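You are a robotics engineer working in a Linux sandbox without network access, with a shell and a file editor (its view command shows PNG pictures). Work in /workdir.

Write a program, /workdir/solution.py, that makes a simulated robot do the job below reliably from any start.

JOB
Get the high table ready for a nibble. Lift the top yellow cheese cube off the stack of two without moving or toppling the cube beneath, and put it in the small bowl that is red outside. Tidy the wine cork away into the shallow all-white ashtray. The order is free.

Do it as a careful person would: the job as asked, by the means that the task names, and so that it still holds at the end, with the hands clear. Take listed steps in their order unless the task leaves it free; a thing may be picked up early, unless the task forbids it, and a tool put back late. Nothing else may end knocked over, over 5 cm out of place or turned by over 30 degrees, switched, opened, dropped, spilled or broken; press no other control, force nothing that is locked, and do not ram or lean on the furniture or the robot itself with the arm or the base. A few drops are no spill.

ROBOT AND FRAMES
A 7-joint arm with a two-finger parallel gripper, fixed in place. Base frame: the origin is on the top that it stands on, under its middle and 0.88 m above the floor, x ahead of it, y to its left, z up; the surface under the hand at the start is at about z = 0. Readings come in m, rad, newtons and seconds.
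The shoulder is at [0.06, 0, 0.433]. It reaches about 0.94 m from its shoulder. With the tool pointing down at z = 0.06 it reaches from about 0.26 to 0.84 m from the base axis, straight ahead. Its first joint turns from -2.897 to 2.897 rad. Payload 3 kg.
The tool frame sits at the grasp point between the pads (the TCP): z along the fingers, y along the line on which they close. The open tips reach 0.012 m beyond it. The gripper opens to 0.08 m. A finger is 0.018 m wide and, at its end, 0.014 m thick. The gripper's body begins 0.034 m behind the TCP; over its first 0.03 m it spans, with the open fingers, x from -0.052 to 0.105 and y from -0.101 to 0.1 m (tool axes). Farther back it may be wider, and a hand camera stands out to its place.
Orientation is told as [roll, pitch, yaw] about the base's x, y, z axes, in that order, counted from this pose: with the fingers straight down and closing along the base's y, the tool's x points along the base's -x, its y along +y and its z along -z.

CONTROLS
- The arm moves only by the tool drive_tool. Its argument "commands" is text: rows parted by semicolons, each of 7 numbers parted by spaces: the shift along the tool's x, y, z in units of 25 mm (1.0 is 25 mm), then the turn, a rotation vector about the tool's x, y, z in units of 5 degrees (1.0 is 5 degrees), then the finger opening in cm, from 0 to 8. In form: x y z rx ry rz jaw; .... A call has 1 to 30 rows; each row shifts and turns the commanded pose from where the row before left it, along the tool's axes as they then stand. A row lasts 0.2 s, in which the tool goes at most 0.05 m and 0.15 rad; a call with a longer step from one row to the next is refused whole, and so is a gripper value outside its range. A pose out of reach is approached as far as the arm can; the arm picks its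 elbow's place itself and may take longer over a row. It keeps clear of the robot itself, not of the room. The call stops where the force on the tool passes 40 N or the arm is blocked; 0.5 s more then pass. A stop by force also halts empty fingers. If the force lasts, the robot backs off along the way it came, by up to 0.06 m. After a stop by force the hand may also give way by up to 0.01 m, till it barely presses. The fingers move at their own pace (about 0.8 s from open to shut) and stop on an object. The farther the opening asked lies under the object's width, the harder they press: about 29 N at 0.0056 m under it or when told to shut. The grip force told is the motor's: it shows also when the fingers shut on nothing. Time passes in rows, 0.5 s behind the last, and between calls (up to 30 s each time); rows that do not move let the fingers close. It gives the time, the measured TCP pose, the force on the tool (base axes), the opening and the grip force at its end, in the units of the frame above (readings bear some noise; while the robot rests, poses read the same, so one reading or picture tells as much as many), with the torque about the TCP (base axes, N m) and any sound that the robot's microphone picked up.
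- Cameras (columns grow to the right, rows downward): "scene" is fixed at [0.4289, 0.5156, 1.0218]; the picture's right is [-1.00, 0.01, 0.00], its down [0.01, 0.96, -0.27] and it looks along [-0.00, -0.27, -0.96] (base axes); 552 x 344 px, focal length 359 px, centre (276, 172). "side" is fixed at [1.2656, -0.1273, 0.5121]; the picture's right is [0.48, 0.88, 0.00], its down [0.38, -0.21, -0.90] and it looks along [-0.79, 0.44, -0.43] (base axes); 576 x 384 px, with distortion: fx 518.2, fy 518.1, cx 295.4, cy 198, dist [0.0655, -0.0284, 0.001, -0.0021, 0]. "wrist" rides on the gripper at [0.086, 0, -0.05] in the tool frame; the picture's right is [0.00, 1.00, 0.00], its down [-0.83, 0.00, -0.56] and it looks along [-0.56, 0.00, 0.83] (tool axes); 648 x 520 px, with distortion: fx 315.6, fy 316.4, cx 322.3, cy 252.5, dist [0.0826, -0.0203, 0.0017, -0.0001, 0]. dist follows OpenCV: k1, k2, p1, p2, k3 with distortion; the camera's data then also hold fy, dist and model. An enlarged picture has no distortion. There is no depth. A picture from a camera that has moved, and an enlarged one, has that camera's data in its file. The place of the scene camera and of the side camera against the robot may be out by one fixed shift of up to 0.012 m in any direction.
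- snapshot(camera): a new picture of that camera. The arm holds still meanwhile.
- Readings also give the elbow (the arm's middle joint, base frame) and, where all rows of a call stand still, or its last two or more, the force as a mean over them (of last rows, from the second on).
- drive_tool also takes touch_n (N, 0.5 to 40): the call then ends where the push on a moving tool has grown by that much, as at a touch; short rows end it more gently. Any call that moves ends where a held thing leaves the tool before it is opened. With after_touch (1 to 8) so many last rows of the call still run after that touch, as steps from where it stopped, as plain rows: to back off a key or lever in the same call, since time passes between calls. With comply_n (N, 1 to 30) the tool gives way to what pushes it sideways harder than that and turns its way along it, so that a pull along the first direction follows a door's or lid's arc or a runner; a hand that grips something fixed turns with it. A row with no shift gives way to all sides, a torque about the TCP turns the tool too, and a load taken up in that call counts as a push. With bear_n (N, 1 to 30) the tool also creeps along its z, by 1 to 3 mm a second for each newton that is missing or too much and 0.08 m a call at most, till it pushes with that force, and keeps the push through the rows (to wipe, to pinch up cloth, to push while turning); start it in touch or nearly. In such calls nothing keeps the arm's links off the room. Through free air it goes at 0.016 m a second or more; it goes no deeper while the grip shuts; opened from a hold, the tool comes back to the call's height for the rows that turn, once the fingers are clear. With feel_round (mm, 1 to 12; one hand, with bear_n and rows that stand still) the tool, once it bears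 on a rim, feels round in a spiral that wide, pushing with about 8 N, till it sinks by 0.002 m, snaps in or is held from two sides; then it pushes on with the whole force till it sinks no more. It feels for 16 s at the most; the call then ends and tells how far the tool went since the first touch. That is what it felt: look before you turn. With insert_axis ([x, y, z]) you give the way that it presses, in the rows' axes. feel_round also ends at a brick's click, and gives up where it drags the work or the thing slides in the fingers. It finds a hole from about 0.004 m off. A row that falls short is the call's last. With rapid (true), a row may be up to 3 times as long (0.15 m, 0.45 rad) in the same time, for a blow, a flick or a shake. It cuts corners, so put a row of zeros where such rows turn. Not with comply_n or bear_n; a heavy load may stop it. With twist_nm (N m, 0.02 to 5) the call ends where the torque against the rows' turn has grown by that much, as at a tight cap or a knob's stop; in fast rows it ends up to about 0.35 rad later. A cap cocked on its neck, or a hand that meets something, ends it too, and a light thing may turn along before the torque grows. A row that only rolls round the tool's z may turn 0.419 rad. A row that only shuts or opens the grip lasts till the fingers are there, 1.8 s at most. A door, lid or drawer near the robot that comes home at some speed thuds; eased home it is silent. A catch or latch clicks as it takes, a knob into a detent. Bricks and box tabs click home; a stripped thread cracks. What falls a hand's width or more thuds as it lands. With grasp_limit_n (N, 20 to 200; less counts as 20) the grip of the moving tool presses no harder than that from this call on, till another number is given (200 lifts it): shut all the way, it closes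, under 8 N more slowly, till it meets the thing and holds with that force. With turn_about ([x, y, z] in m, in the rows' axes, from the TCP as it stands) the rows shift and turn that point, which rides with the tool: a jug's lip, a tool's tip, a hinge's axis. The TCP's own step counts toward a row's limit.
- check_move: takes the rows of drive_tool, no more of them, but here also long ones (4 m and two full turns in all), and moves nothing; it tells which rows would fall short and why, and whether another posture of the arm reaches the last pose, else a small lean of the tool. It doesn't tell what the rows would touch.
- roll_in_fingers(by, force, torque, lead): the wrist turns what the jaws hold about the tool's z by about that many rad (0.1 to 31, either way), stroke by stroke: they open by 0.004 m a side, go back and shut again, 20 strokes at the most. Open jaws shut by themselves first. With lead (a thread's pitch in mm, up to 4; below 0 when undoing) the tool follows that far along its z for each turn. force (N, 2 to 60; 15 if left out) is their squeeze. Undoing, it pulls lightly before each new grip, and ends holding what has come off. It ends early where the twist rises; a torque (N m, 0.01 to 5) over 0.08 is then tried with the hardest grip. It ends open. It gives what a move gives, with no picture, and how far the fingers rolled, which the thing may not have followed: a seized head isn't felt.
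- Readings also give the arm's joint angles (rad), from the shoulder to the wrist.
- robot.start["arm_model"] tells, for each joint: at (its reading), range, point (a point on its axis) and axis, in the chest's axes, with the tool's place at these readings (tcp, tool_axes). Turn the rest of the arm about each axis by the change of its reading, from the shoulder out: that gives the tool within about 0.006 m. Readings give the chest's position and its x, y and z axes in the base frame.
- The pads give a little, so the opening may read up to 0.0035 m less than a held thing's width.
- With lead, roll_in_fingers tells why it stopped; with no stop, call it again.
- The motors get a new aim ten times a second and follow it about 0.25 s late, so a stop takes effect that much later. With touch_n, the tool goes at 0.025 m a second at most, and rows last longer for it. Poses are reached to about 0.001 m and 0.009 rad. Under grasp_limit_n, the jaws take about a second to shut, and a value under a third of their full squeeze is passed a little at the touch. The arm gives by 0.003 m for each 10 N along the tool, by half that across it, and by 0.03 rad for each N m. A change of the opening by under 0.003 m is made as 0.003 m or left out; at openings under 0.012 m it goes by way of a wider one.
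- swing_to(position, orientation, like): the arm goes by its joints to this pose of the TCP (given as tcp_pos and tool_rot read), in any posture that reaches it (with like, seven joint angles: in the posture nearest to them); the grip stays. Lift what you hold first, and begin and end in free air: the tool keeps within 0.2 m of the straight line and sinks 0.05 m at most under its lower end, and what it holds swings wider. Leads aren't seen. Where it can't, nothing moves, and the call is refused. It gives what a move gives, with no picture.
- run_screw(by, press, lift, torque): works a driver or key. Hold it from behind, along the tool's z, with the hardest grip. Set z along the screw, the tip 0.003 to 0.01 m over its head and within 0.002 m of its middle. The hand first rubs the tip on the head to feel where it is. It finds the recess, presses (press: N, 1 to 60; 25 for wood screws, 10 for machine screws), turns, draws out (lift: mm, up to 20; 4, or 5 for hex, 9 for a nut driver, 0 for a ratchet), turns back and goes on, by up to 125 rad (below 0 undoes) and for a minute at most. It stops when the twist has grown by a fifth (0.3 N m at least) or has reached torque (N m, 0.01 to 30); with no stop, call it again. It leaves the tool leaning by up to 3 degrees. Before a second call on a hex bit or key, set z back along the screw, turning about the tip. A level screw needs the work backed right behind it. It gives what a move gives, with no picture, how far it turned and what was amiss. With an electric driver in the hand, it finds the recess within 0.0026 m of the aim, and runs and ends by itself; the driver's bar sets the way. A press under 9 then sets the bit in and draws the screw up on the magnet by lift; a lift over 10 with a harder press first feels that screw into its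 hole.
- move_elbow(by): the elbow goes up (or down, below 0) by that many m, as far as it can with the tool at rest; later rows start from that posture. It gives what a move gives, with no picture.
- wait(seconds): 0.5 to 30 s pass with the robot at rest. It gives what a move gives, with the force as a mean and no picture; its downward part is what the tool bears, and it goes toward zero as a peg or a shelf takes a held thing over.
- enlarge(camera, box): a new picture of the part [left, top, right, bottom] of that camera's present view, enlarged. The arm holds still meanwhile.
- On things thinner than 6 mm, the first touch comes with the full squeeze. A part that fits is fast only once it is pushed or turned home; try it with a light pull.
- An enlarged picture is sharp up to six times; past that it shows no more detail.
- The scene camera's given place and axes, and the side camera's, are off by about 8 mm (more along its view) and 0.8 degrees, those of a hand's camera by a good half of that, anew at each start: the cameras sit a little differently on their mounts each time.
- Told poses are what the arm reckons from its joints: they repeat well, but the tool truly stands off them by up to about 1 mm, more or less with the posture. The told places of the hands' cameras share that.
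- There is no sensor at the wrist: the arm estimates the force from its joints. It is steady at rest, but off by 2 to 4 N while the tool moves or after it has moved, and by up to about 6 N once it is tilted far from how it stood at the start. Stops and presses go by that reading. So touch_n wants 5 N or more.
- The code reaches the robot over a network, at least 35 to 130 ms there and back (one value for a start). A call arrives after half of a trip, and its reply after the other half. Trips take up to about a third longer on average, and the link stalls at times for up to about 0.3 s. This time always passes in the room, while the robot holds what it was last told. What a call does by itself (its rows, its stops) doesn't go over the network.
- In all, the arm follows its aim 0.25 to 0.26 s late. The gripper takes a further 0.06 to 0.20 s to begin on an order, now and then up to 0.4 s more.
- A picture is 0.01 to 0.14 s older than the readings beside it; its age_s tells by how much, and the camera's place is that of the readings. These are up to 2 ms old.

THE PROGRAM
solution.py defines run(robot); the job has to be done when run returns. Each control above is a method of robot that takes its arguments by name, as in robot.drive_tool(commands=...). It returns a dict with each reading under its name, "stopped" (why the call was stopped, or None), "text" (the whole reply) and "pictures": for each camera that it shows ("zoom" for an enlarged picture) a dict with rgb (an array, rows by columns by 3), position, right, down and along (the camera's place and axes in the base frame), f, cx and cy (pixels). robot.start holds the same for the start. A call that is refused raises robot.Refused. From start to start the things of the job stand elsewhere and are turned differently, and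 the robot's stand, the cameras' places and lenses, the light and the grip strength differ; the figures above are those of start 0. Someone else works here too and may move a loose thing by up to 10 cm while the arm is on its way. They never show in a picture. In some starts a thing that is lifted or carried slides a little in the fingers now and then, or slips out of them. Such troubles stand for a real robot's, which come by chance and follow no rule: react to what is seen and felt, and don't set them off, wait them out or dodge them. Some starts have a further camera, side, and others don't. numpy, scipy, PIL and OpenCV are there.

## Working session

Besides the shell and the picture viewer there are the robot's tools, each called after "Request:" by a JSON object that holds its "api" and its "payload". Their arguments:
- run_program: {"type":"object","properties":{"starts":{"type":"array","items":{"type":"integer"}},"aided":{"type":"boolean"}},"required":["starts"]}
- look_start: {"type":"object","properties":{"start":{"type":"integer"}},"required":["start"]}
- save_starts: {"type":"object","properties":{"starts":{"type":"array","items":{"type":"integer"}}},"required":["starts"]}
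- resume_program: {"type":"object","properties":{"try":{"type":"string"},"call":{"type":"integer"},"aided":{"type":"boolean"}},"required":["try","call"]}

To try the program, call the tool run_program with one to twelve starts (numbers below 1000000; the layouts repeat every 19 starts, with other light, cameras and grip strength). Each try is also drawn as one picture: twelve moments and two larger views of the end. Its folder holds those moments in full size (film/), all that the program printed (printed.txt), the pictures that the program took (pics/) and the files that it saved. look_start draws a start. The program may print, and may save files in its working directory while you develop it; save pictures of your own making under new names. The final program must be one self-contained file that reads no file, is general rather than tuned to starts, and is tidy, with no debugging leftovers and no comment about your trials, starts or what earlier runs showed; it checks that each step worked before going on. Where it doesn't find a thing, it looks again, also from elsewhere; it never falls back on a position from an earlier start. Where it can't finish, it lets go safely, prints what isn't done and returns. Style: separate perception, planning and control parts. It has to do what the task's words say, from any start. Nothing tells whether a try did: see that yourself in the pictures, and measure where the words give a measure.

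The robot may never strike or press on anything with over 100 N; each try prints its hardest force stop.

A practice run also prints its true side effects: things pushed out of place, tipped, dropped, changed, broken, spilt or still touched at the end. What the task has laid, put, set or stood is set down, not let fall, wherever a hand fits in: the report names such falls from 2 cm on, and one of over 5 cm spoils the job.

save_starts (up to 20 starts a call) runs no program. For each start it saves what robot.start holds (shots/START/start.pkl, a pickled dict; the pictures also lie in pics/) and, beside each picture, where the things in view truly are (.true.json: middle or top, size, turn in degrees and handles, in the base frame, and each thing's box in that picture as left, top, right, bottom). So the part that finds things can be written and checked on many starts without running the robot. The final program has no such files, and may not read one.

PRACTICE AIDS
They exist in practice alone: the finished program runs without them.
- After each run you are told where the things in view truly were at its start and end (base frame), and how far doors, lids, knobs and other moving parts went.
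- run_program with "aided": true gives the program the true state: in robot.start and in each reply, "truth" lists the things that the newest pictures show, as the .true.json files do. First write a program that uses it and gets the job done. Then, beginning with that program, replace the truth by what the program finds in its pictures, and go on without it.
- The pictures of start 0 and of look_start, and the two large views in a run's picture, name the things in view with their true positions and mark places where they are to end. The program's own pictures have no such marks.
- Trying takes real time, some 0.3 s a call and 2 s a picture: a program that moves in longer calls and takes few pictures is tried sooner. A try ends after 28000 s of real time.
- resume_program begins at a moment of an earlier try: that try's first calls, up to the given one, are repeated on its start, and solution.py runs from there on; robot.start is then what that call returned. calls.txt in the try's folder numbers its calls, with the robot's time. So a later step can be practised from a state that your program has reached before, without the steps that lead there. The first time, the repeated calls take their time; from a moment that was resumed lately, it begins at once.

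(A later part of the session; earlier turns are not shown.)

View /workdir/runs/016_start208441/film.png

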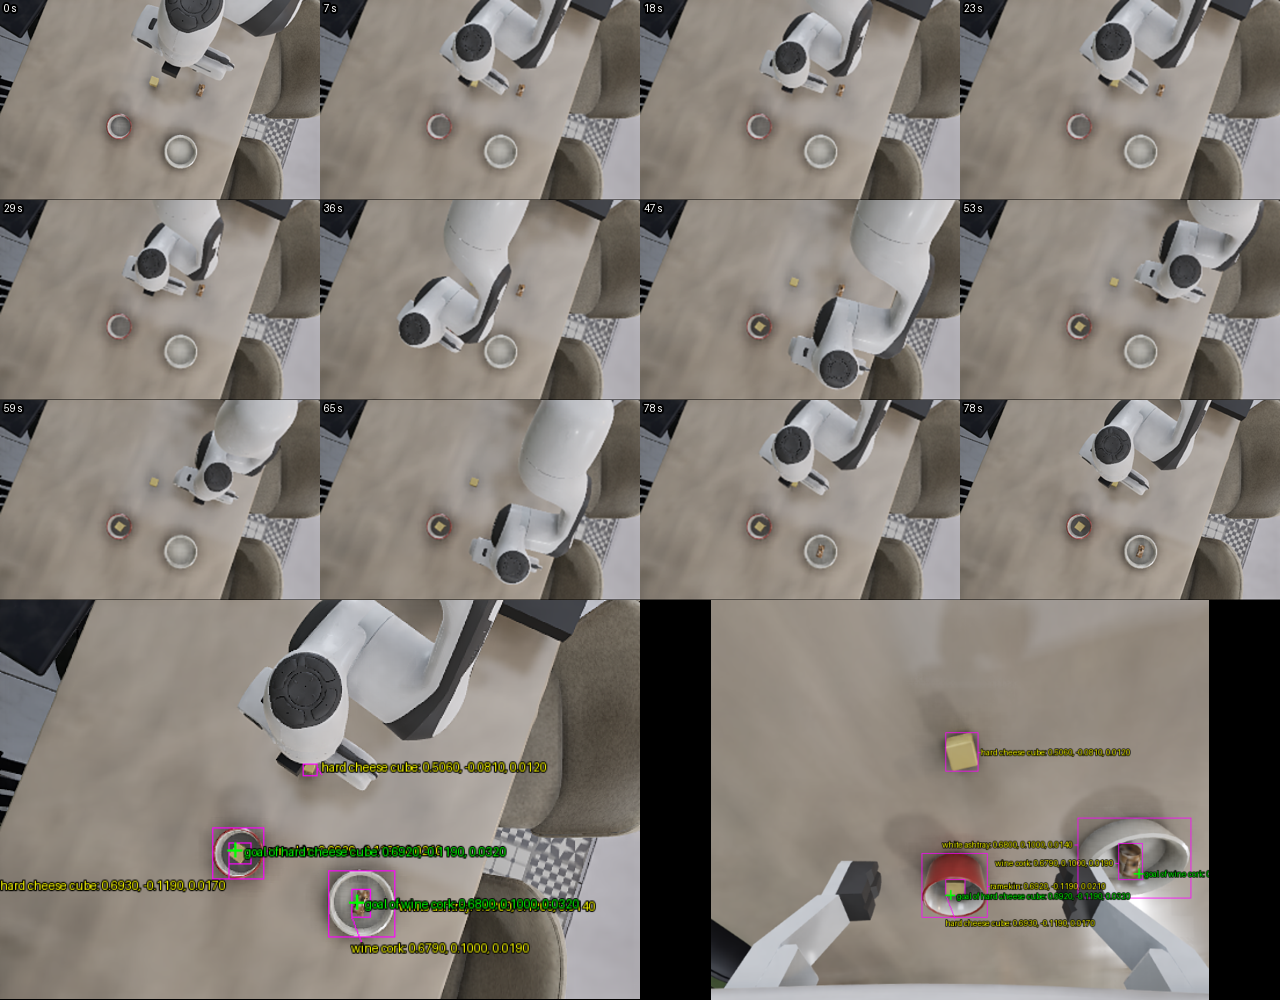

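View /workdir/runs/016_start208441/pics/022_wrist.png

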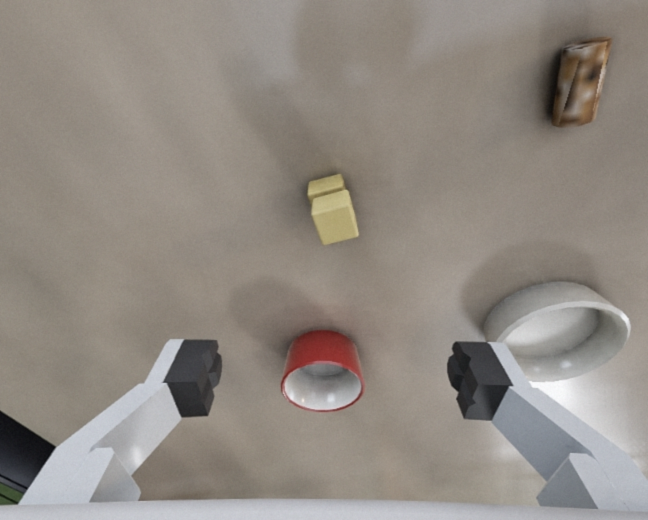

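Request:
{"api": "run_program", "payload": {"starts": [5003,17041,42666,88123,131313,277190,345678,456001,567123,702945,811111,999001]}}

```text
start 5003: the program ran to its end; ended at 70 s after 46 calls; force stops 0; side effects: none; picture: runs/017_start5003/film.png
truly, at the start (base frame, m): hard cheese cube middle [0.397, 0.235, 0.036], turned 128.0 degrees; ramekin middle [0.547, 0.199, 0.021], turned 35.0 degrees; wine cork middle [0.275, 0.343, 0.01], turned 128.0 degrees; white ashtray middle [0.583, 0.607, 0.014], turned -154.0 degrees; hard cheese cube middle [0.397, 0.235, 0.012], turned 128.0 degrees
truly, at the end (base frame, m): hard cheese cube middle [0.547, 0.2, 0.017], turned 112.0 degrees; ramekin middle [0.547, 0.2, 0.021], turned 35.0 degrees; wine cork middle [0.583, 0.607, 0.019], turned 139.0 degrees; white ashtray middle [0.583, 0.607, 0.014], turned -154.0 degrees; hard cheese cube middle [0.397, 0.235, 0.012], turned 128.0 degrees
truly, parts that move: far beige bar stool seat turns from 0 (shut) to 360 (open) degrees: 0 at the start, 0 to 0 on the way, 0 at the end; near beige bar stool seat turns from 0 (shut) to 360 (open) degrees: 0 at the start, 0 to 0 on the way, 0 at the end
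The cheese is in the bowl.
The cork is in the ashtray.

start 17041: the program ran to its end; ended at 68 s after 48 calls; force stops 0; side effects: none; picture: runs/017_start17041/film.png
truly, at the start (base frame, m): hard cheese cube middle [0.394, 0.232, 0.036], turned 129.0 degrees; ramekin middle [0.593, 0.259, 0.021], turned 12.0 degrees; wine cork middle [0.27, 0.337, 0.01], turned 129.0 degrees; white ashtray middle [0.204, 0.444, 0.014], turned 142.0 degrees; hard cheese cube middle [0.394, 0.232, 0.012], turned 129.0 degrees
truly, at the end (base frame, m): hard cheese cube middle [0.594, 0.259, 0.017], turned 116.0 degrees; ramekin middle [0.593, 0.259, 0.021], turned 12.0 degrees; wine cork middle [0.204, 0.442, 0.019], turned 162.0 degrees; white ashtray middle [0.204, 0.444, 0.014], turned 142.0 degrees; hard cheese cube middle [0.394, 0.232, 0.012], turned 129.0 degrees
truly, parts that move: far beige bar stool seat turns from 0 (shut) to 360 (open) degrees: 0 at the start, 0 to 0 on the way, 0 at the end; near beige bar stool seat turns from 0 (shut) to 360 (open) degrees: 0 at the start, 0 to 0 on the way, 0 at the end
The cheese is in the bowl.
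The cork is in the ashtray.

start 42666: the program ran to its end; ended at 63 s after 47 calls; force stops 0; side effects: none; picture: runs/017_start42666/film.png
truly, at the start (base frame, m): hard cheese cube middle [0.506, -0.081, 0.036], turned 95.0 degrees; ramekin middle [0.692, -0.119, 0.021], turned 146.0 degrees; wine cork middle [0.462, 0.076, 0.01], turned 95.0 degrees; white ashtray middle [0.68, 0.1, 0.014], turned -85.0 degrees; hard cheese cube middle [0.506, -0.081, 0.012], turned 95.0 degrees
truly, at the end (base frame, m): hard cheese cube middle [0.693, -0.119, 0.017], turned 79.0 degrees; ramekin middle [0.692, -0.119, 0.021], turned 146.0 degrees; wine cork middle [0.678, 0.1, 0.019], turned 99.0 degrees; white ashtray middle [0.68, 0.1, 0.014], turned -85.0 degrees; hard cheese cube middle [0.506, -0.081, 0.012], turned 95.0 degrees
truly, parts that move: far beige bar stool seat turns from 0 (shut) to 360 (open) degrees: 0 at the start, 0 to 0 on the way, 0 at the end; near beige bar stool seat turns from 0 (shut) to 360 (open) degrees: 0 at the start, 0 to 0 on the way, 0 at the end
The cheese is in the bowl.
The cork is in the ashtray.

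start 88123: the program ran to its end; ended at 73 s after 48 calls; force stops 0; side effects: none; picture: runs/017_start88123/film.png
truly, at the start (base frame, m): hard cheese cube middle [0.409, -0.161, 0.036], turned 87.0 degrees; ramekin middle [0.849, -0.155, 0.021], turned -61.0 degrees; wine cork middle [0.388, 0.0, 0.01], turned 87.0 degrees; white ashtray middle [0.408, 0.135, 0.014], turned -162.0 degrees; hard cheese cube middle [0.409, -0.161, 0.012], turned 87.0 degrees
truly, at the end (base frame, m): hard cheese cube middle [0.848, -0.155, 0.017], turned 79.0 degrees; ramekin middle [0.849, -0.155, 0.021], turned -61.0 degrees; wine cork middle [0.409, 0.134, 0.018], turned 111.0 degrees; white ashtray middle [0.408, 0.135, 0.014], turned -162.0 degrees; hard cheese cube middle [0.409, -0.161, 0.012], turned 87.0 degrees
truly, parts that move: far beige bar stool seat turns from 0 (shut) to 360 (open) degrees: 0 at the start, 0 to 0 on the way, 0 at the end; near beige bar stool seat turns from 0 (shut) to 360 (open) degrees: 0 at the start, 0 to 0 on the way, 0 at the end
The cheese is in the bowl.
The cork is in the ashtray.

start 131313: the program ran to its end; ended at 70 s after 47 calls; force stops 0; side effects: none; picture: runs/017_start131313/film.png
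truly, at the start (base frame, m): hard cheese cube middle [0.379, 0.27, 0.036], turned 135.0 degrees; ramekin middle [0.377, 0.512, 0.021], turned -48.0 degrees; wine cork middle [0.246, 0.364, 0.01], turned 135.0 degrees; white ashtray middle [0.522, 0.569, 0.014], turned -166.0 degrees; hard cheese cube middle [0.379, 0.27, 0.012], turned 135.0 degrees
truly, at the end (base frame, m): hard cheese cube middle [0.377, 0.512, 0.017], turned 149.0 degrees; ramekin middle [0.377, 0.512, 0.021], turned -48.0 degrees; wine cork middle [0.516, 0.562, 0.019], turned 142.0 degrees; white ashtray middle [0.522, 0.569, 0.014], turned -166.0 degrees; hard cheese cube middle [0.379, 0.27, 0.012], turned 135.0 degrees
truly, parts that move: near beige bar stool seat turns from 0 (shut) to 360 (open) degrees: 0 at the start, 0 to 0 on the way, 0 at the end; far beige bar stool seat turns from 0 (shut) to 360 (open) degrees: 0 at the start, 0 to 0 on the way, 0 at the end
The cheese is in the bowl.
The cork is in the ashtray.

start 277190: the program ran to its end; ended at 79 s after 53 calls; force stops 0; side effects: none; picture: runs/017_start277190/film.png
truly, at the start (base frame, m): hard cheese cube middle [0.354, 0.225, 0.036], turned 133.0 degrees; ramekin middle [0.719, 0.408, 0.021], turned -70.0 degrees; wine cork middle [0.224, 0.323, 0.01], turned 133.0 degrees; white ashtray middle [0.341, 0.336, 0.014], turned -46.0 degrees; hard cheese cube middle [0.354, 0.225, 0.012], turned 133.0 degrees
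truly, at the end (base frame, m): hard cheese cube middle [0.719, 0.408, 0.017], turned 122.0 degrees; ramekin middle [0.719, 0.408, 0.021], turned -70.0 degrees; wine cork middle [0.341, 0.334, 0.019], turned 51.0 degrees; white ashtray middle [0.341, 0.336, 0.014], turned -46.0 degrees; hard cheese cube middle [0.354, 0.225, 0.012], turned 133.0 degrees
truly, parts that move: far beige bar stool seat turns from 0 (shut) to 360 (open) degrees: 0 at the start, 0 to 0 on the way, 0 at the end; near beige bar stool seat turns from 0 (shut) to 360 (open) degrees: 0 at the start, 0 to 0 on the way, 0 at the end
The cheese is in the bowl.
The cork is in the ashtray.

start 345678: the program ran to its end; ended at 62 s after 48 calls; force stops 0; side effects: none; picture: runs/017_start345678/film.png
truly, at the start (base frame, m): hard cheese cube middle [0.506, -0.081, 0.036], turned 95.0 degrees; ramekin middle [0.692, -0.119, 0.021], turned 146.0 degrees; wine cork middle [0.462, 0.076, 0.01], turned 95.0 degrees; white ashtray middle [0.68, 0.1, 0.014], turned -85.0 degrees; hard cheese cube middle [0.506, -0.081, 0.012], turned 95.0 degrees
truly, at the end (base frame, m): hard cheese cube middle [0.693, -0.119, 0.017], turned 79.0 degrees; ramekin middle [0.692, -0.119, 0.021], turned 146.0 degrees; wine cork middle [0.677, 0.1, 0.019], turned 100.0 degrees; white ashtray middle [0.68, 0.1, 0.014], turned -85.0 degrees; hard cheese cube middle [0.506, -0.081, 0.012], turned 95.0 degrees
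truly, parts that move: far beige bar stool seat turns from 0 (shut) to 360 (open) degrees: 0 at the start, 0 to 0 on the way, 0 at the end; near beige bar stool seat turns from 0 (shut) to 360 (open) degrees: 0 at the start, 0 to 0 on the way, 0 at the end
The cheese is in the bowl.
The cork is in the ashtray.

start 456001: the program ran to its end; ended at 97 s after 63 calls; force stops 0; side effects: none; picture: runs/017_start456001/film.png
truly, at the start (base frame, m): hard cheese cube middle [0.409, -0.161, 0.036], turned 87.0 degrees; ramekin middle [0.849, -0.155, 0.021], turned -61.0 degrees; wine cork middle [0.388, 0.0, 0.01], turned 87.0 degrees; white ashtray middle [0.408, 0.135, 0.014], turned -162.0 degrees; hard cheese cube middle [0.409, -0.161, 0.012], turned 87.0 degrees
truly, at the end (base frame, m): hard cheese cube middle [0.849, -0.154, 0.017], turned 79.0 degrees; ramekin middle [0.849, -0.155, 0.021], turned -61.0 degrees; wine cork middle [0.406, 0.133, 0.019], turned 111.0 degrees; white ashtray middle [0.408, 0.135, 0.014], turned -162.0 degrees; hard cheese cube middle [0.409, -0.161, 0.012], turned 87.0 degrees
truly, parts that move: far beige bar stool seat turns from 0 (shut) to 360 (open) degrees: 0 at the start, 0 to 0 on the way, 0 at the end; near beige bar stool seat turns from 0 (shut) to 360 (open) degrees: 0 at the start, 0 to 0 on the way, 0 at the end
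Trouble: the cheese slipped out of the fingers.
The cheese is in the bowl.
The cork is in the ashtray.

start 567123: the program ran to its end; ended at 63 s after 47 calls; force stops 0; side effects: none; picture: runs/017_start567123/film.png
truly, at the start (base frame, m): hard cheese cube middle [0.506, -0.081, 0.036], turned 95.0 degrees; ramekin middle [0.692, -0.119, 0.021], turned 146.0 degrees; wine cork middle [0.462, 0.076, 0.01], turned 95.0 degrees; white ashtray middle [0.68, 0.1, 0.014], turned -85.0 degrees; hard cheese cube middle [0.506, -0.081, 0.012], turned 95.0 degrees
truly, at the end (base frame, m): hard cheese cube middle [0.692, -0.118, 0.017], turned 79.0 degrees; ramekin middle [0.692, -0.119, 0.021], turned 146.0 degrees; wine cork middle [0.675, 0.099, 0.019], turned 99.0 degrees; white ashtray middle [0.68, 0.1, 0.014], turned -85.0 degrees; hard cheese cube middle [0.506, -0.081, 0.012], turned 95.0 degrees
truly, parts that move: far beige bar stool seat turns from 0 (shut) to 360 (open) degrees: 0 at the start, 0 to 0 on the way, 0 at the end; near beige bar stool seat turns from 0 (shut) to 360 (open) degrees: 0 at the start, 0 to 0 on the way, 0 at the end
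The cheese is in the bowl.
The cork is in the ashtray.

start 702945: the program ran to its end; ended at 75 s after 47 calls; force stops 0; side effects: none; picture: runs/017_start702945/film.png
truly, at the start (base frame, m): hard cheese cube middle [0.448, 0.203, 0.036], turned 130.0 degrees; ramekin middle [0.799, 0.263, 0.021], turned -96.0 degrees; wine cork middle [0.323, 0.306, 0.01], turned 130.0 degrees; white ashtray middle [0.62, 0.544, 0.014], turned 33.0 degrees; hard cheese cube middle [0.448, 0.203, 0.012], turned 130.0 degrees
truly, at the end (base frame, m): hard cheese cube middle [0.799, 0.263, 0.017], turned 109.0 degrees; ramekin middle [0.799, 0.263, 0.021], turned -96.0 degrees; wine cork middle [0.618, 0.542, 0.018], turned 135.0 degrees; white ashtray middle [0.62, 0.544, 0.014], turned 33.0 degrees; hard cheese cube middle [0.448, 0.203, 0.012], turned 130.0 degrees
truly, parts that move: near black bar stool seat turns from 0 (shut) to 360 (open) degrees: -0 at the start, -0 to -0 on the way, -0 at the end; far beige bar stool seat turns from 0 (shut) to 360 (open) degrees: 0 at the start, 0 to 0 on the way, 0 at the end; near beige bar stool seat turns from 0 (shut) to 360 (open) degrees: 0 at the start, 0 to 0 on the way, 0 at the end
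The cheese is in the bowl.
The cork is in the ashtray.

start 811111: the program ran to its end; ended at 70 s after 48 calls; force stops 0; side effects: none; picture: runs/017_start811111/film.png
truly, at the start (base frame, m): hard cheese cube middle [0.409, -0.161, 0.036], turned 87.0 degrees; ramekin middle [0.849, -0.155, 0.021], turned -61.0 degrees; wine cork middle [0.388, 0.0, 0.01], turned 87.0 degrees; white ashtray middle [0.408, 0.135, 0.014], turned -162.0 degrees; hard cheese cube middle [0.409, -0.161, 0.012], turned 87.0 degrees
truly, at the end (base frame, m): hard cheese cube middle [0.847, -0.154, 0.017], turned 79.0 degrees; ramekin middle [0.849, -0.155, 0.021], turned -61.0 degrees; wine cork middle [0.408, 0.134, 0.018], turned 111.0 degrees; white ashtray middle [0.408, 0.135, 0.014], turned -162.0 degrees; hard cheese cube middle [0.409, -0.161, 0.012], turned 87.0 degrees
truly, parts that move: far beige bar stool seat turns from 0 (shut) to 360 (open) degrees: 0 at the start, 0 to 0 on the way, 0 at the end; near beige bar stool seat turns from 0 (shut) to 360 (open) degrees: 0 at the start, 0 to 0 on the way, 0 at the end
The cheese is in the bowl.
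The cork is in the ashtray.

start 999001: the program ran to its end; ended at 70 s after 46 calls; force stops 0; side effects: none; picture: runs/017_start999001/film.png
truly, at the start (base frame, m): hard cheese cube middle [0.426, 0.231, 0.036], turned 130.0 degrees; ramekin middle [0.704, 0.111, 0.021], turned -72.0 degrees; wine cork middle [0.301, 0.335, 0.01], turned 130.0 degrees; white ashtray middle [0.644, 0.558, 0.014], turned -72.0 degrees; hard cheese cube middle [0.426, 0.231, 0.012], turned 130.0 degrees
truly, at the end (base frame, m): hard cheese cube middle [0.704, 0.112, 0.017], turned 100.0 degrees; ramekin middle [0.704, 0.111, 0.021], turned -72.0 degrees; wine cork middle [0.642, 0.556, 0.019], turned 134.0 degrees; white ashtray middle [0.644, 0.558, 0.014], turned -72.0 degrees; hard cheese cube middle [0.426, 0.231, 0.012], turned 130.0 degrees
truly, parts that move: near black bar stool seat turns from 0 (shut) to 360 (open) degrees: -0 at the start, -0 to -0 on the way, -0 at the end; far beige bar stool seat turns from 0 (shut) to 360 (open) degrees: 0 at the start, 0 to 0 on the way, 0 at the end; near beige bar stool seat turns from 0 (shut) to 360 (open) degrees: 0 at the start, 0 to 0 on the way, 0 at the end
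The cheese is in the bowl.
The cork is in the ashtray.
```

```bash
cd /workdir && sed -n 8,24p runs/017_start456001/calls.txt | tr '\n' ';'; python - <<'E'
import glob,cv2
fs=sorted(glob.glob('runs/017_start456001/pics/*_wrist.png'))[4:10]
ims=[cv2.resize(cv2.imread(f),None,fx=.55,fy=.55,interpolation=cv2.INTER_AREA) for f in fs]
for f,im in zip(fs,ims): cv2.putText(im,f.split('/')[-1],(4,16),0,.5,(255,0,255),1)
cv2.imwrite('viz/slip456001.png',cv2.vconcat([cv2.hconcat(ims[:3]),cv2.hconcat(ims[3:])]))
E
cmp final.py solution.py && echo same; grep -nE "open\(|pickle|truth|FAULT|import " solution.py
```

```text
8 13.0 s check_move;9 15.6 s drive_tool;10 15.7 s snapshot;11 17.4 s drive_tool;12 19.8 s drive_tool;13 20.0 s check_move;14 22.5 s drive_tool;15 24.1 s wait;16 25.3 s drive_tool;17 28.4 s drive_tool;18 28.5 s snapshot;19 31.8 s drive_tool;20 31.9 s snapshot;21 32.7 s check_move;22 35.1 s drive_tool;23 35.2 s snapshot;24 35.7 s check_move;same
7:from copy import copy
8:from dataclasses import dataclass, replace
9:from functools import cache, cached_property
10:from itertools import islice, pairwise, product
12:import cv2
13:import numpy as np
14:from scipy.spatial.transform import Rotation
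```

View /workdir/viz/slip456001.png

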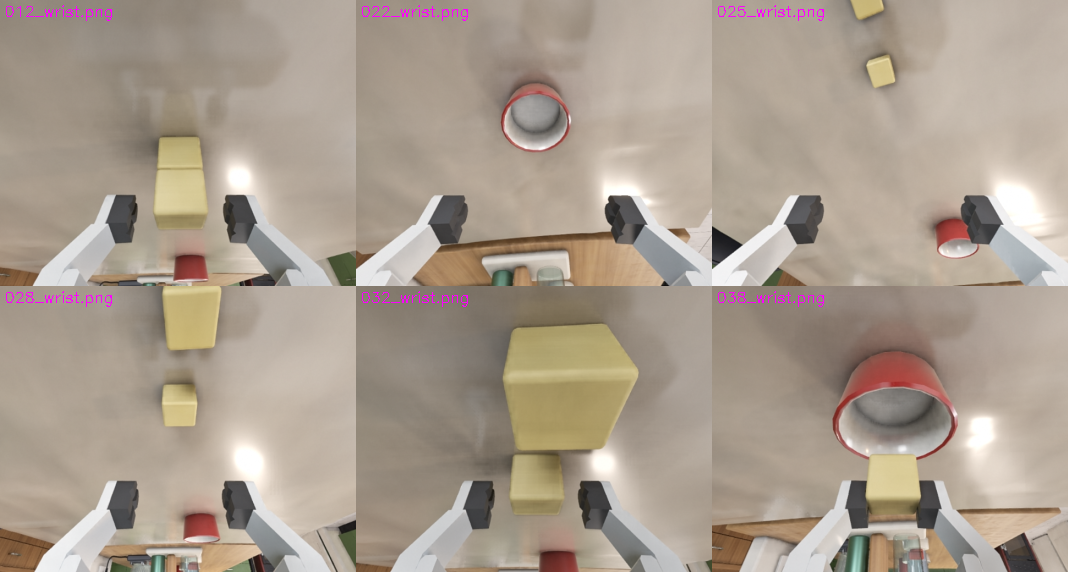

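Request:
{"api": "run_program", "payload": {"starts": [600,601,602,603,604,605,606,607,608,610,611,612]}}

```text
start 600: the program ran to its end; ended at 67 s after 48 calls; force stops 0; side effects: none; picture: runs/018_start600/film.png
truly, at the start (base frame, m): hard cheese cube middle [0.506, -0.081, 0.036], turned 95.0 degrees; ramekin middle [0.692, -0.119, 0.021], turned 146.0 degrees; wine cork middle [0.462, 0.076, 0.01], turned 95.0 degrees; white ashtray middle [0.68, 0.1, 0.014], turned -85.0 degrees; hard cheese cube middle [0.506, -0.081, 0.012], turned 95.0 degrees
truly, at the end (base frame, m): hard cheese cube middle [0.693, -0.12, 0.017], turned 79.0 degrees; ramekin middle [0.692, -0.119, 0.021], turned 146.0 degrees; wine cork middle [0.679, 0.099, 0.019], turned 100.0 degrees; white ashtray middle [0.68, 0.1, 0.014], turned -85.0 degrees; hard cheese cube middle [0.506, -0.081, 0.012], turned 95.0 degrees
truly, parts that move: far beige bar stool seat turns from 0 (shut) to 360 (open) degrees: 0 at the start, 0 to 0 on the way, 0 at the end; near beige bar stool seat turns from 0 (shut) to 360 (open) degrees: 0 at the start, 0 to 0 on the way, 0 at the end
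The cheese is in the bowl.
The cork is in the ashtray.

start 601: the program ran to its end; ended at 69 s after 46 calls; force stops 0; side effects: none; picture: runs/018_start601/film.png
truly, at the start (base frame, m): hard cheese cube middle [0.365, 0.285, 0.036], turned 137.0 degrees; ramekin middle [0.697, 0.413, 0.021], turned 67.0 degrees; wine cork middle [0.229, 0.374, 0.01], turned 137.0 degrees; white ashtray middle [0.487, 0.586, 0.014], turned -177.0 degrees; hard cheese cube middle [0.365, 0.285, 0.012], turned 137.0 degrees
truly, at the end (base frame, m): hard cheese cube middle [0.697, 0.412, 0.017], turned 122.0 degrees; ramekin middle [0.697, 0.413, 0.021], turned 67.0 degrees; wine cork middle [0.485, 0.585, 0.019], turned 144.0 degrees; white ashtray middle [0.487, 0.586, 0.014], turned -177.0 degrees; hard cheese cube middle [0.365, 0.285, 0.012], turned 137.0 degrees
truly, parts that move: near black bar stool seat turns from 0 (shut) to 360 (open) degrees: -0 at the start, -0 to -0 on the way, -0 at the end; far beige bar stool seat turns from 0 (shut) to 360 (open) degrees: 0 at the start, 0 to 0 on the way, 0 at the end; near beige bar stool seat turns from 0 (shut) to 360 (open) degrees: 0 at the start, 0 to 0 on the way, 0 at the end
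The cheese is in the bowl.
The cork is in the ashtray.

start 602: the program ran to its end; ended at 61 s after 48 calls; force stops 0; side effects: none; picture: runs/018_start602/film.png
truly, at the start (base frame, m): hard cheese cube middle [0.337, 0.272, 0.036], turned 141.0 degrees; ramekin middle [0.377, 0.368, 0.021], turned -159.0 degrees; wine cork middle [0.194, 0.349, 0.01], turned 141.0 degrees; white ashtray middle [0.328, 0.533, 0.014], turned -110.0 degrees; hard cheese cube middle [0.337, 0.272, 0.012], turned 141.0 degrees
truly, at the end (base frame, m): hard cheese cube middle [0.376, 0.368, 0.017], turned 140.0 degrees; ramekin middle [0.377, 0.368, 0.021], turned -159.0 degrees; wine cork middle [0.326, 0.53, 0.019], turned 154.0 degrees; white ashtray middle [0.328, 0.533, 0.014], turned -110.0 degrees; hard cheese cube middle [0.337, 0.272, 0.012], turned 141.0 degrees
truly, parts that move: far beige bar stool seat turns from 0 (shut) to 360 (open) degrees: 0 at the start, 0 to 0 on the way, 0 at the end; near beige bar stool seat turns from 0 (shut) to 360 (open) degrees: 0 at the start, 0 to 0 on the way, 0 at the end
The cheese is in the bowl.
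The cork is in the ashtray.

start 603: the program ran to its end; ended at 72 s after 46 calls; force stops 0; side effects: none; picture: runs/018_start603/film.png
truly, at the start (base frame, m): hard cheese cube middle [0.406, 0.28, 0.036], turned 139.0 degrees; ramekin middle [0.703, 0.49, 0.021], turned 4.0 degrees; wine cork middle [0.266, 0.363, 0.01], turned 139.0 degrees; white ashtray middle [0.42, 0.574, 0.014], turned 166.0 degrees; hard cheese cube middle [0.406, 0.28, 0.012], turned 139.0 degrees
truly, at the end (base frame, m): hard cheese cube middle [0.702, 0.49, 0.017], turned 127.0 degrees; ramekin middle [0.703, 0.49, 0.021], turned 4.0 degrees; wine cork middle [0.42, 0.574, 0.019], turned 148.0 degrees; white ashtray middle [0.42, 0.574, 0.014], turned 166.0 degrees; hard cheese cube middle [0.406, 0.28, 0.012], turned 139.0 degrees
truly, parts that move: far beige bar stool seat turns from 0 (shut) to 360 (open) degrees: 0 at the start, 0 to 0 on the way, 0 at the end; near beige bar stool seat turns from 0 (shut) to 360 (open) degrees: 0 at the start, 0 to 0 on the way, 0 at the end
The cheese is in the bowl.
The cork is in the ashtray.

start 604: the program ran to its end; ended at 71 s after 46 calls; force stops 0; side effects: none; picture: runs/018_start604/film.png
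truly, at the start (base frame, m): hard cheese cube middle [0.365, 0.254, 0.036], turned 132.0 degrees; ramekin middle [0.744, 0.3, 0.021], turned 102.0 degrees; wine cork middle [0.237, 0.354, 0.01], turned 132.0 degrees; white ashtray middle [0.317, 0.594, 0.014], turned -29.0 degrees; hard cheese cube middle [0.365, 0.254, 0.012], turned 132.0 degrees
truly, at the end (base frame, m): hard cheese cube middle [0.744, 0.3, 0.017], turned 114.0 degrees; ramekin middle [0.744, 0.3, 0.021], turned 102.0 degrees; wine cork middle [0.317, 0.593, 0.019], turned 154.0 degrees; white ashtray middle [0.317, 0.594, 0.014], turned -29.0 degrees; hard cheese cube middle [0.365, 0.254, 0.012], turned 132.0 degrees
truly, parts that move: near black bar stool seat turns from 0 (shut) to 360 (open) degrees: -0 at the start, -0 to -0 on the way, -0 at the end; near beige bar stool seat turns from 0 (shut) to 360 (open) degrees: 0 at the start, 0 to 0 on the way, 0 at the end; far beige bar stool seat turns from 0 (shut) to 360 (open) degrees: 0 at the start, 0 to 0 on the way, 0 at the end
The cheese is in the bowl.
The cork is in the ashtray.

start 605: the program ran to its end; ended at 67 s after 49 calls; force stops 0; side effects: none; picture: runs/018_start605/film.png
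truly, at the start (base frame, m): hard cheese cube middle [0.365, 0.286, 0.036], turned 141.0 degrees; ramekin middle [0.567, 0.437, 0.021], turned -43.0 degrees; wine cork middle [0.222, 0.363, 0.01], turned 141.0 degrees; white ashtray middle [0.343, 0.442, 0.014], turned -109.0 degrees; hard cheese cube middle [0.365, 0.286, 0.012], turned 141.0 degrees
truly, at the end (base frame, m): hard cheese cube middle [0.568, 0.437, 0.017], turned 131.0 degrees; ramekin middle [0.567, 0.437, 0.021], turned -43.0 degrees; wine cork middle [0.342, 0.441, 0.019], turned 148.0 degrees; white ashtray middle [0.343, 0.442, 0.014], turned -109.0 degrees; hard cheese cube middle [0.365, 0.286, 0.012], turned 141.0 degrees
truly, parts that move: far beige bar stool seat turns from 0 (shut) to 360 (open) degrees: 0 at the start, 0 to 0 on the way, 0 at the end; near beige bar stool seat turns from 0 (shut) to 360 (open) degrees: 0 at the start, 0 to 0 on the way, 0 at the end
The cheese is in the bowl.
The cork is in the ashtray.

start 606: the program ran to its end; ended at 72 s after 52 calls; force stops 0; side effects: none; picture: runs/018_start606/film.png
truly, at the start (base frame, m): hard cheese cube middle [0.394, 0.232, 0.036], turned 129.0 degrees; ramekin middle [0.593, 0.259, 0.021], turned 12.0 degrees; wine cork middle [0.27, 0.337, 0.01], turned 129.0 degrees; white ashtray middle [0.204, 0.444, 0.014], turned 142.0 degrees; hard cheese cube middle [0.394, 0.232, 0.012], turned 129.0 degrees
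truly, at the end (base frame, m): hard cheese cube middle [0.593, 0.259, 0.017], turned 116.0 degrees; ramekin middle [0.593, 0.259, 0.021], turned 12.0 degrees; wine cork middle [0.205, 0.443, 0.019], turned 162.0 degrees; white ashtray middle [0.204, 0.444, 0.014], turned 142.0 degrees; hard cheese cube middle [0.394, 0.232, 0.012], turned 129.0 degrees
truly, parts that move: far beige bar stool seat turns from 0 (shut) to 360 (open) degrees: 0 at the start, 0 to 0 on the way, 0 at the end; near beige bar stool seat turns from 0 (shut) to 360 (open) degrees: 0 at the start, 0 to 0 on the way, 0 at the end
The cheese is in the bowl.
The cork is in the ashtray.

start 607: the program ran to its end; ended at 85 s after 55 calls; force stops 0; side effects: none; picture: runs/018_start607/film.png
truly, at the start (base frame, m): hard cheese cube middle [0.354, 0.225, 0.036], turned 133.0 degrees; ramekin middle [0.719, 0.408, 0.021], turned -70.0 degrees; wine cork middle [0.224, 0.323, 0.01], turned 133.0 degrees; white ashtray middle [0.341, 0.336, 0.014], turned -46.0 degrees; hard cheese cube middle [0.354, 0.225, 0.012], turned 133.0 degrees
truly, at the end (base frame, m): hard cheese cube middle [0.721, 0.409, 0.017], turned 122.0 degrees; ramekin middle [0.72, 0.408, 0.021], turned -70.0 degrees; wine cork middle [0.34, 0.336, 0.019], turned 50.0 degrees; white ashtray middle [0.341, 0.336, 0.014], turned -46.0 degrees; hard cheese cube middle [0.354, 0.225, 0.012], turned 133.0 degrees
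truly, parts that move: far beige bar stool seat turns from 0 (shut) to 360 (open) degrees: 0 at the start, 0 to 0 on the way, 0 at the end; near beige bar stool seat turns from 0 (shut) to 360 (open) degrees: 0 at the start, 0 to 0 on the way, 0 at the end
The cheese is in the bowl.
The cork is in the ashtray.

start 608: the program ran to its end; ended at 71 s after 46 calls; force stops 0; side effects: none; picture: runs/018_start608/film.png
truly, at the start (base frame, m): hard cheese cube middle [0.426, 0.231, 0.036], turned 130.0 degrees; ramekin middle [0.704, 0.111, 0.021], turned -72.0 degrees; wine cork middle [0.301, 0.335, 0.01], turned 130.0 degrees; white ashtray middle [0.644, 0.558, 0.014], turned -72.0 degrees; hard cheese cube middle [0.426, 0.231, 0.012], turned 130.0 degrees
truly, at the end (base frame, m): hard cheese cube middle [0.704, 0.111, 0.017], turned 100.0 degrees; ramekin middle [0.704, 0.111, 0.021], turned -72.0 degrees; wine cork middle [0.644, 0.557, 0.019], turned 135.0 degrees; white ashtray middle [0.644, 0.558, 0.014], turned -72.0 degrees; hard cheese cube middle [0.426, 0.231, 0.012], turned 130.0 degrees
truly, parts that move: near black bar stool seat turns from 0 (shut) to 360 (open) degrees: -0 at the start, -0 to -0 on the way, -0 at the end; far beige bar stool seat turns from 0 (shut) to 360 (open) degrees: 0 at the start, 0 to 0 on the way, 0 at the end; near beige bar stool seat turns from 0 (shut) to 360 (open) degrees: 0 at the start, 0 to 0 on the way, 0 at the end
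The cheese is in the bowl.
The cork is in the ashtray.

start 610: the program ran to its end; ended at 72 s after 46 calls; force stops 0; side effects: none; picture: runs/018_start610/film.png
truly, at the start (base frame, m): hard cheese cube middle [0.448, 0.203, 0.036], turned 130.0 degrees; ramekin middle [0.799, 0.263, 0.021], turned -96.0 degrees; wine cork middle [0.323, 0.306, 0.01], turned 130.0 degrees; white ashtray middle [0.62, 0.544, 0.014], turned 33.0 degrees; hard cheese cube middle [0.448, 0.203, 0.012], turned 130.0 degrees
truly, at the end (base frame, m): hard cheese cube middle [0.798, 0.263, 0.017], turned 110.0 degrees; ramekin middle [0.798, 0.263, 0.021], turned -96.0 degrees; wine cork middle [0.62, 0.544, 0.019], turned 134.0 degrees; white ashtray middle [0.62, 0.544, 0.014], turned 33.0 degrees; hard cheese cube middle [0.448, 0.203, 0.012], turned 130.0 degrees
truly, parts that move: near black bar stool seat turns from 0 (shut) to 360 (open) degrees: -0 at the start, -0 to -0 on the way, -0 at the end; far beige bar stool seat turns from 0 (shut) to 360 (open) degrees: 0 at the start, 0 to 0 on the way, 0 at the end; near beige bar stool seat turns from 0 (shut) to 360 (open) degrees: 0 at the start, 0 to 0 on the way, 0 at the end
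The cheese is in the bowl.
The cork is in the ashtray.

start 611: the program ran to its end; ended at 66 s after 47 calls; force stops 0; side effects: none; picture: runs/018_start611/film.png
truly, at the start (base frame, m): hard cheese cube middle [0.406, 0.264, 0.036], turned 132.0 degrees; ramekin middle [0.617, 0.284, 0.021], turned -35.0 degrees; wine cork middle [0.277, 0.363, 0.01], turned 132.0 degrees; white ashtray middle [0.488, 0.569, 0.014], turned 34.0 degrees; hard cheese cube middle [0.406, 0.264, 0.012], turned 132.0 degrees
truly, at the end (base frame, m): hard cheese cube middle [0.616, 0.284, 0.017], turned 117.0 degrees; ramekin middle [0.617, 0.284, 0.021], turned -35.0 degrees; wine cork middle [0.488, 0.57, 0.018], turned 144.0 degrees; white ashtray middle [0.488, 0.569, 0.014], turned 34.0 degrees; hard cheese cube middle [0.406, 0.264, 0.012], turned 132.0 degrees
truly, parts that move: far beige bar stool seat turns from 0 (shut) to 360 (open) degrees: 0 at the start, 0 to 0 on the way, 0 at the end; near beige bar stool seat turns from 0 (shut) to 360 (open) degrees: 0 at the start, 0 to 0 on the way, 0 at the end
The cheese is in the bowl.
The cork is in the ashtray.

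start 612: the program ran to its end; ended at 72 s after 48 calls; force stops 0; side effects: none; picture: runs/018_start612/film.png
truly, at the start (base frame, m): hard cheese cube middle [0.379, 0.27, 0.036], turned 135.0 degrees; ramekin middle [0.377, 0.512, 0.021], turned -48.0 degrees; wine cork middle [0.246, 0.364, 0.01], turned 135.0 degrees; white ashtray middle [0.522, 0.569, 0.014], turned -166.0 degrees; hard cheese cube middle [0.379, 0.27, 0.012], turned 135.0 degrees
truly, at the end (base frame, m): hard cheese cube middle [0.377, 0.511, 0.017], turned 148.0 degrees; ramekin middle [0.377, 0.512, 0.021], turned -48.0 degrees; wine cork middle [0.521, 0.567, 0.019], turned 142.0 degrees; white ashtray middle [0.522, 0.569, 0.014], turned -166.0 degrees; hard cheese cube middle [0.379, 0.27, 0.012], turned 134.0 degrees
truly, parts that move: near beige bar stool seat turns from 0 (shut) to 360 (open) degrees: 0 at the start, 0 to 0 on the way, 0 at the end; far beige bar stool seat turns from 0 (shut) to 360 (open) degrees: 0 at the start, 0 to 0 on the way, 0 at the end
The cheese is in the bowl.
The cork is in the ashtray.
```

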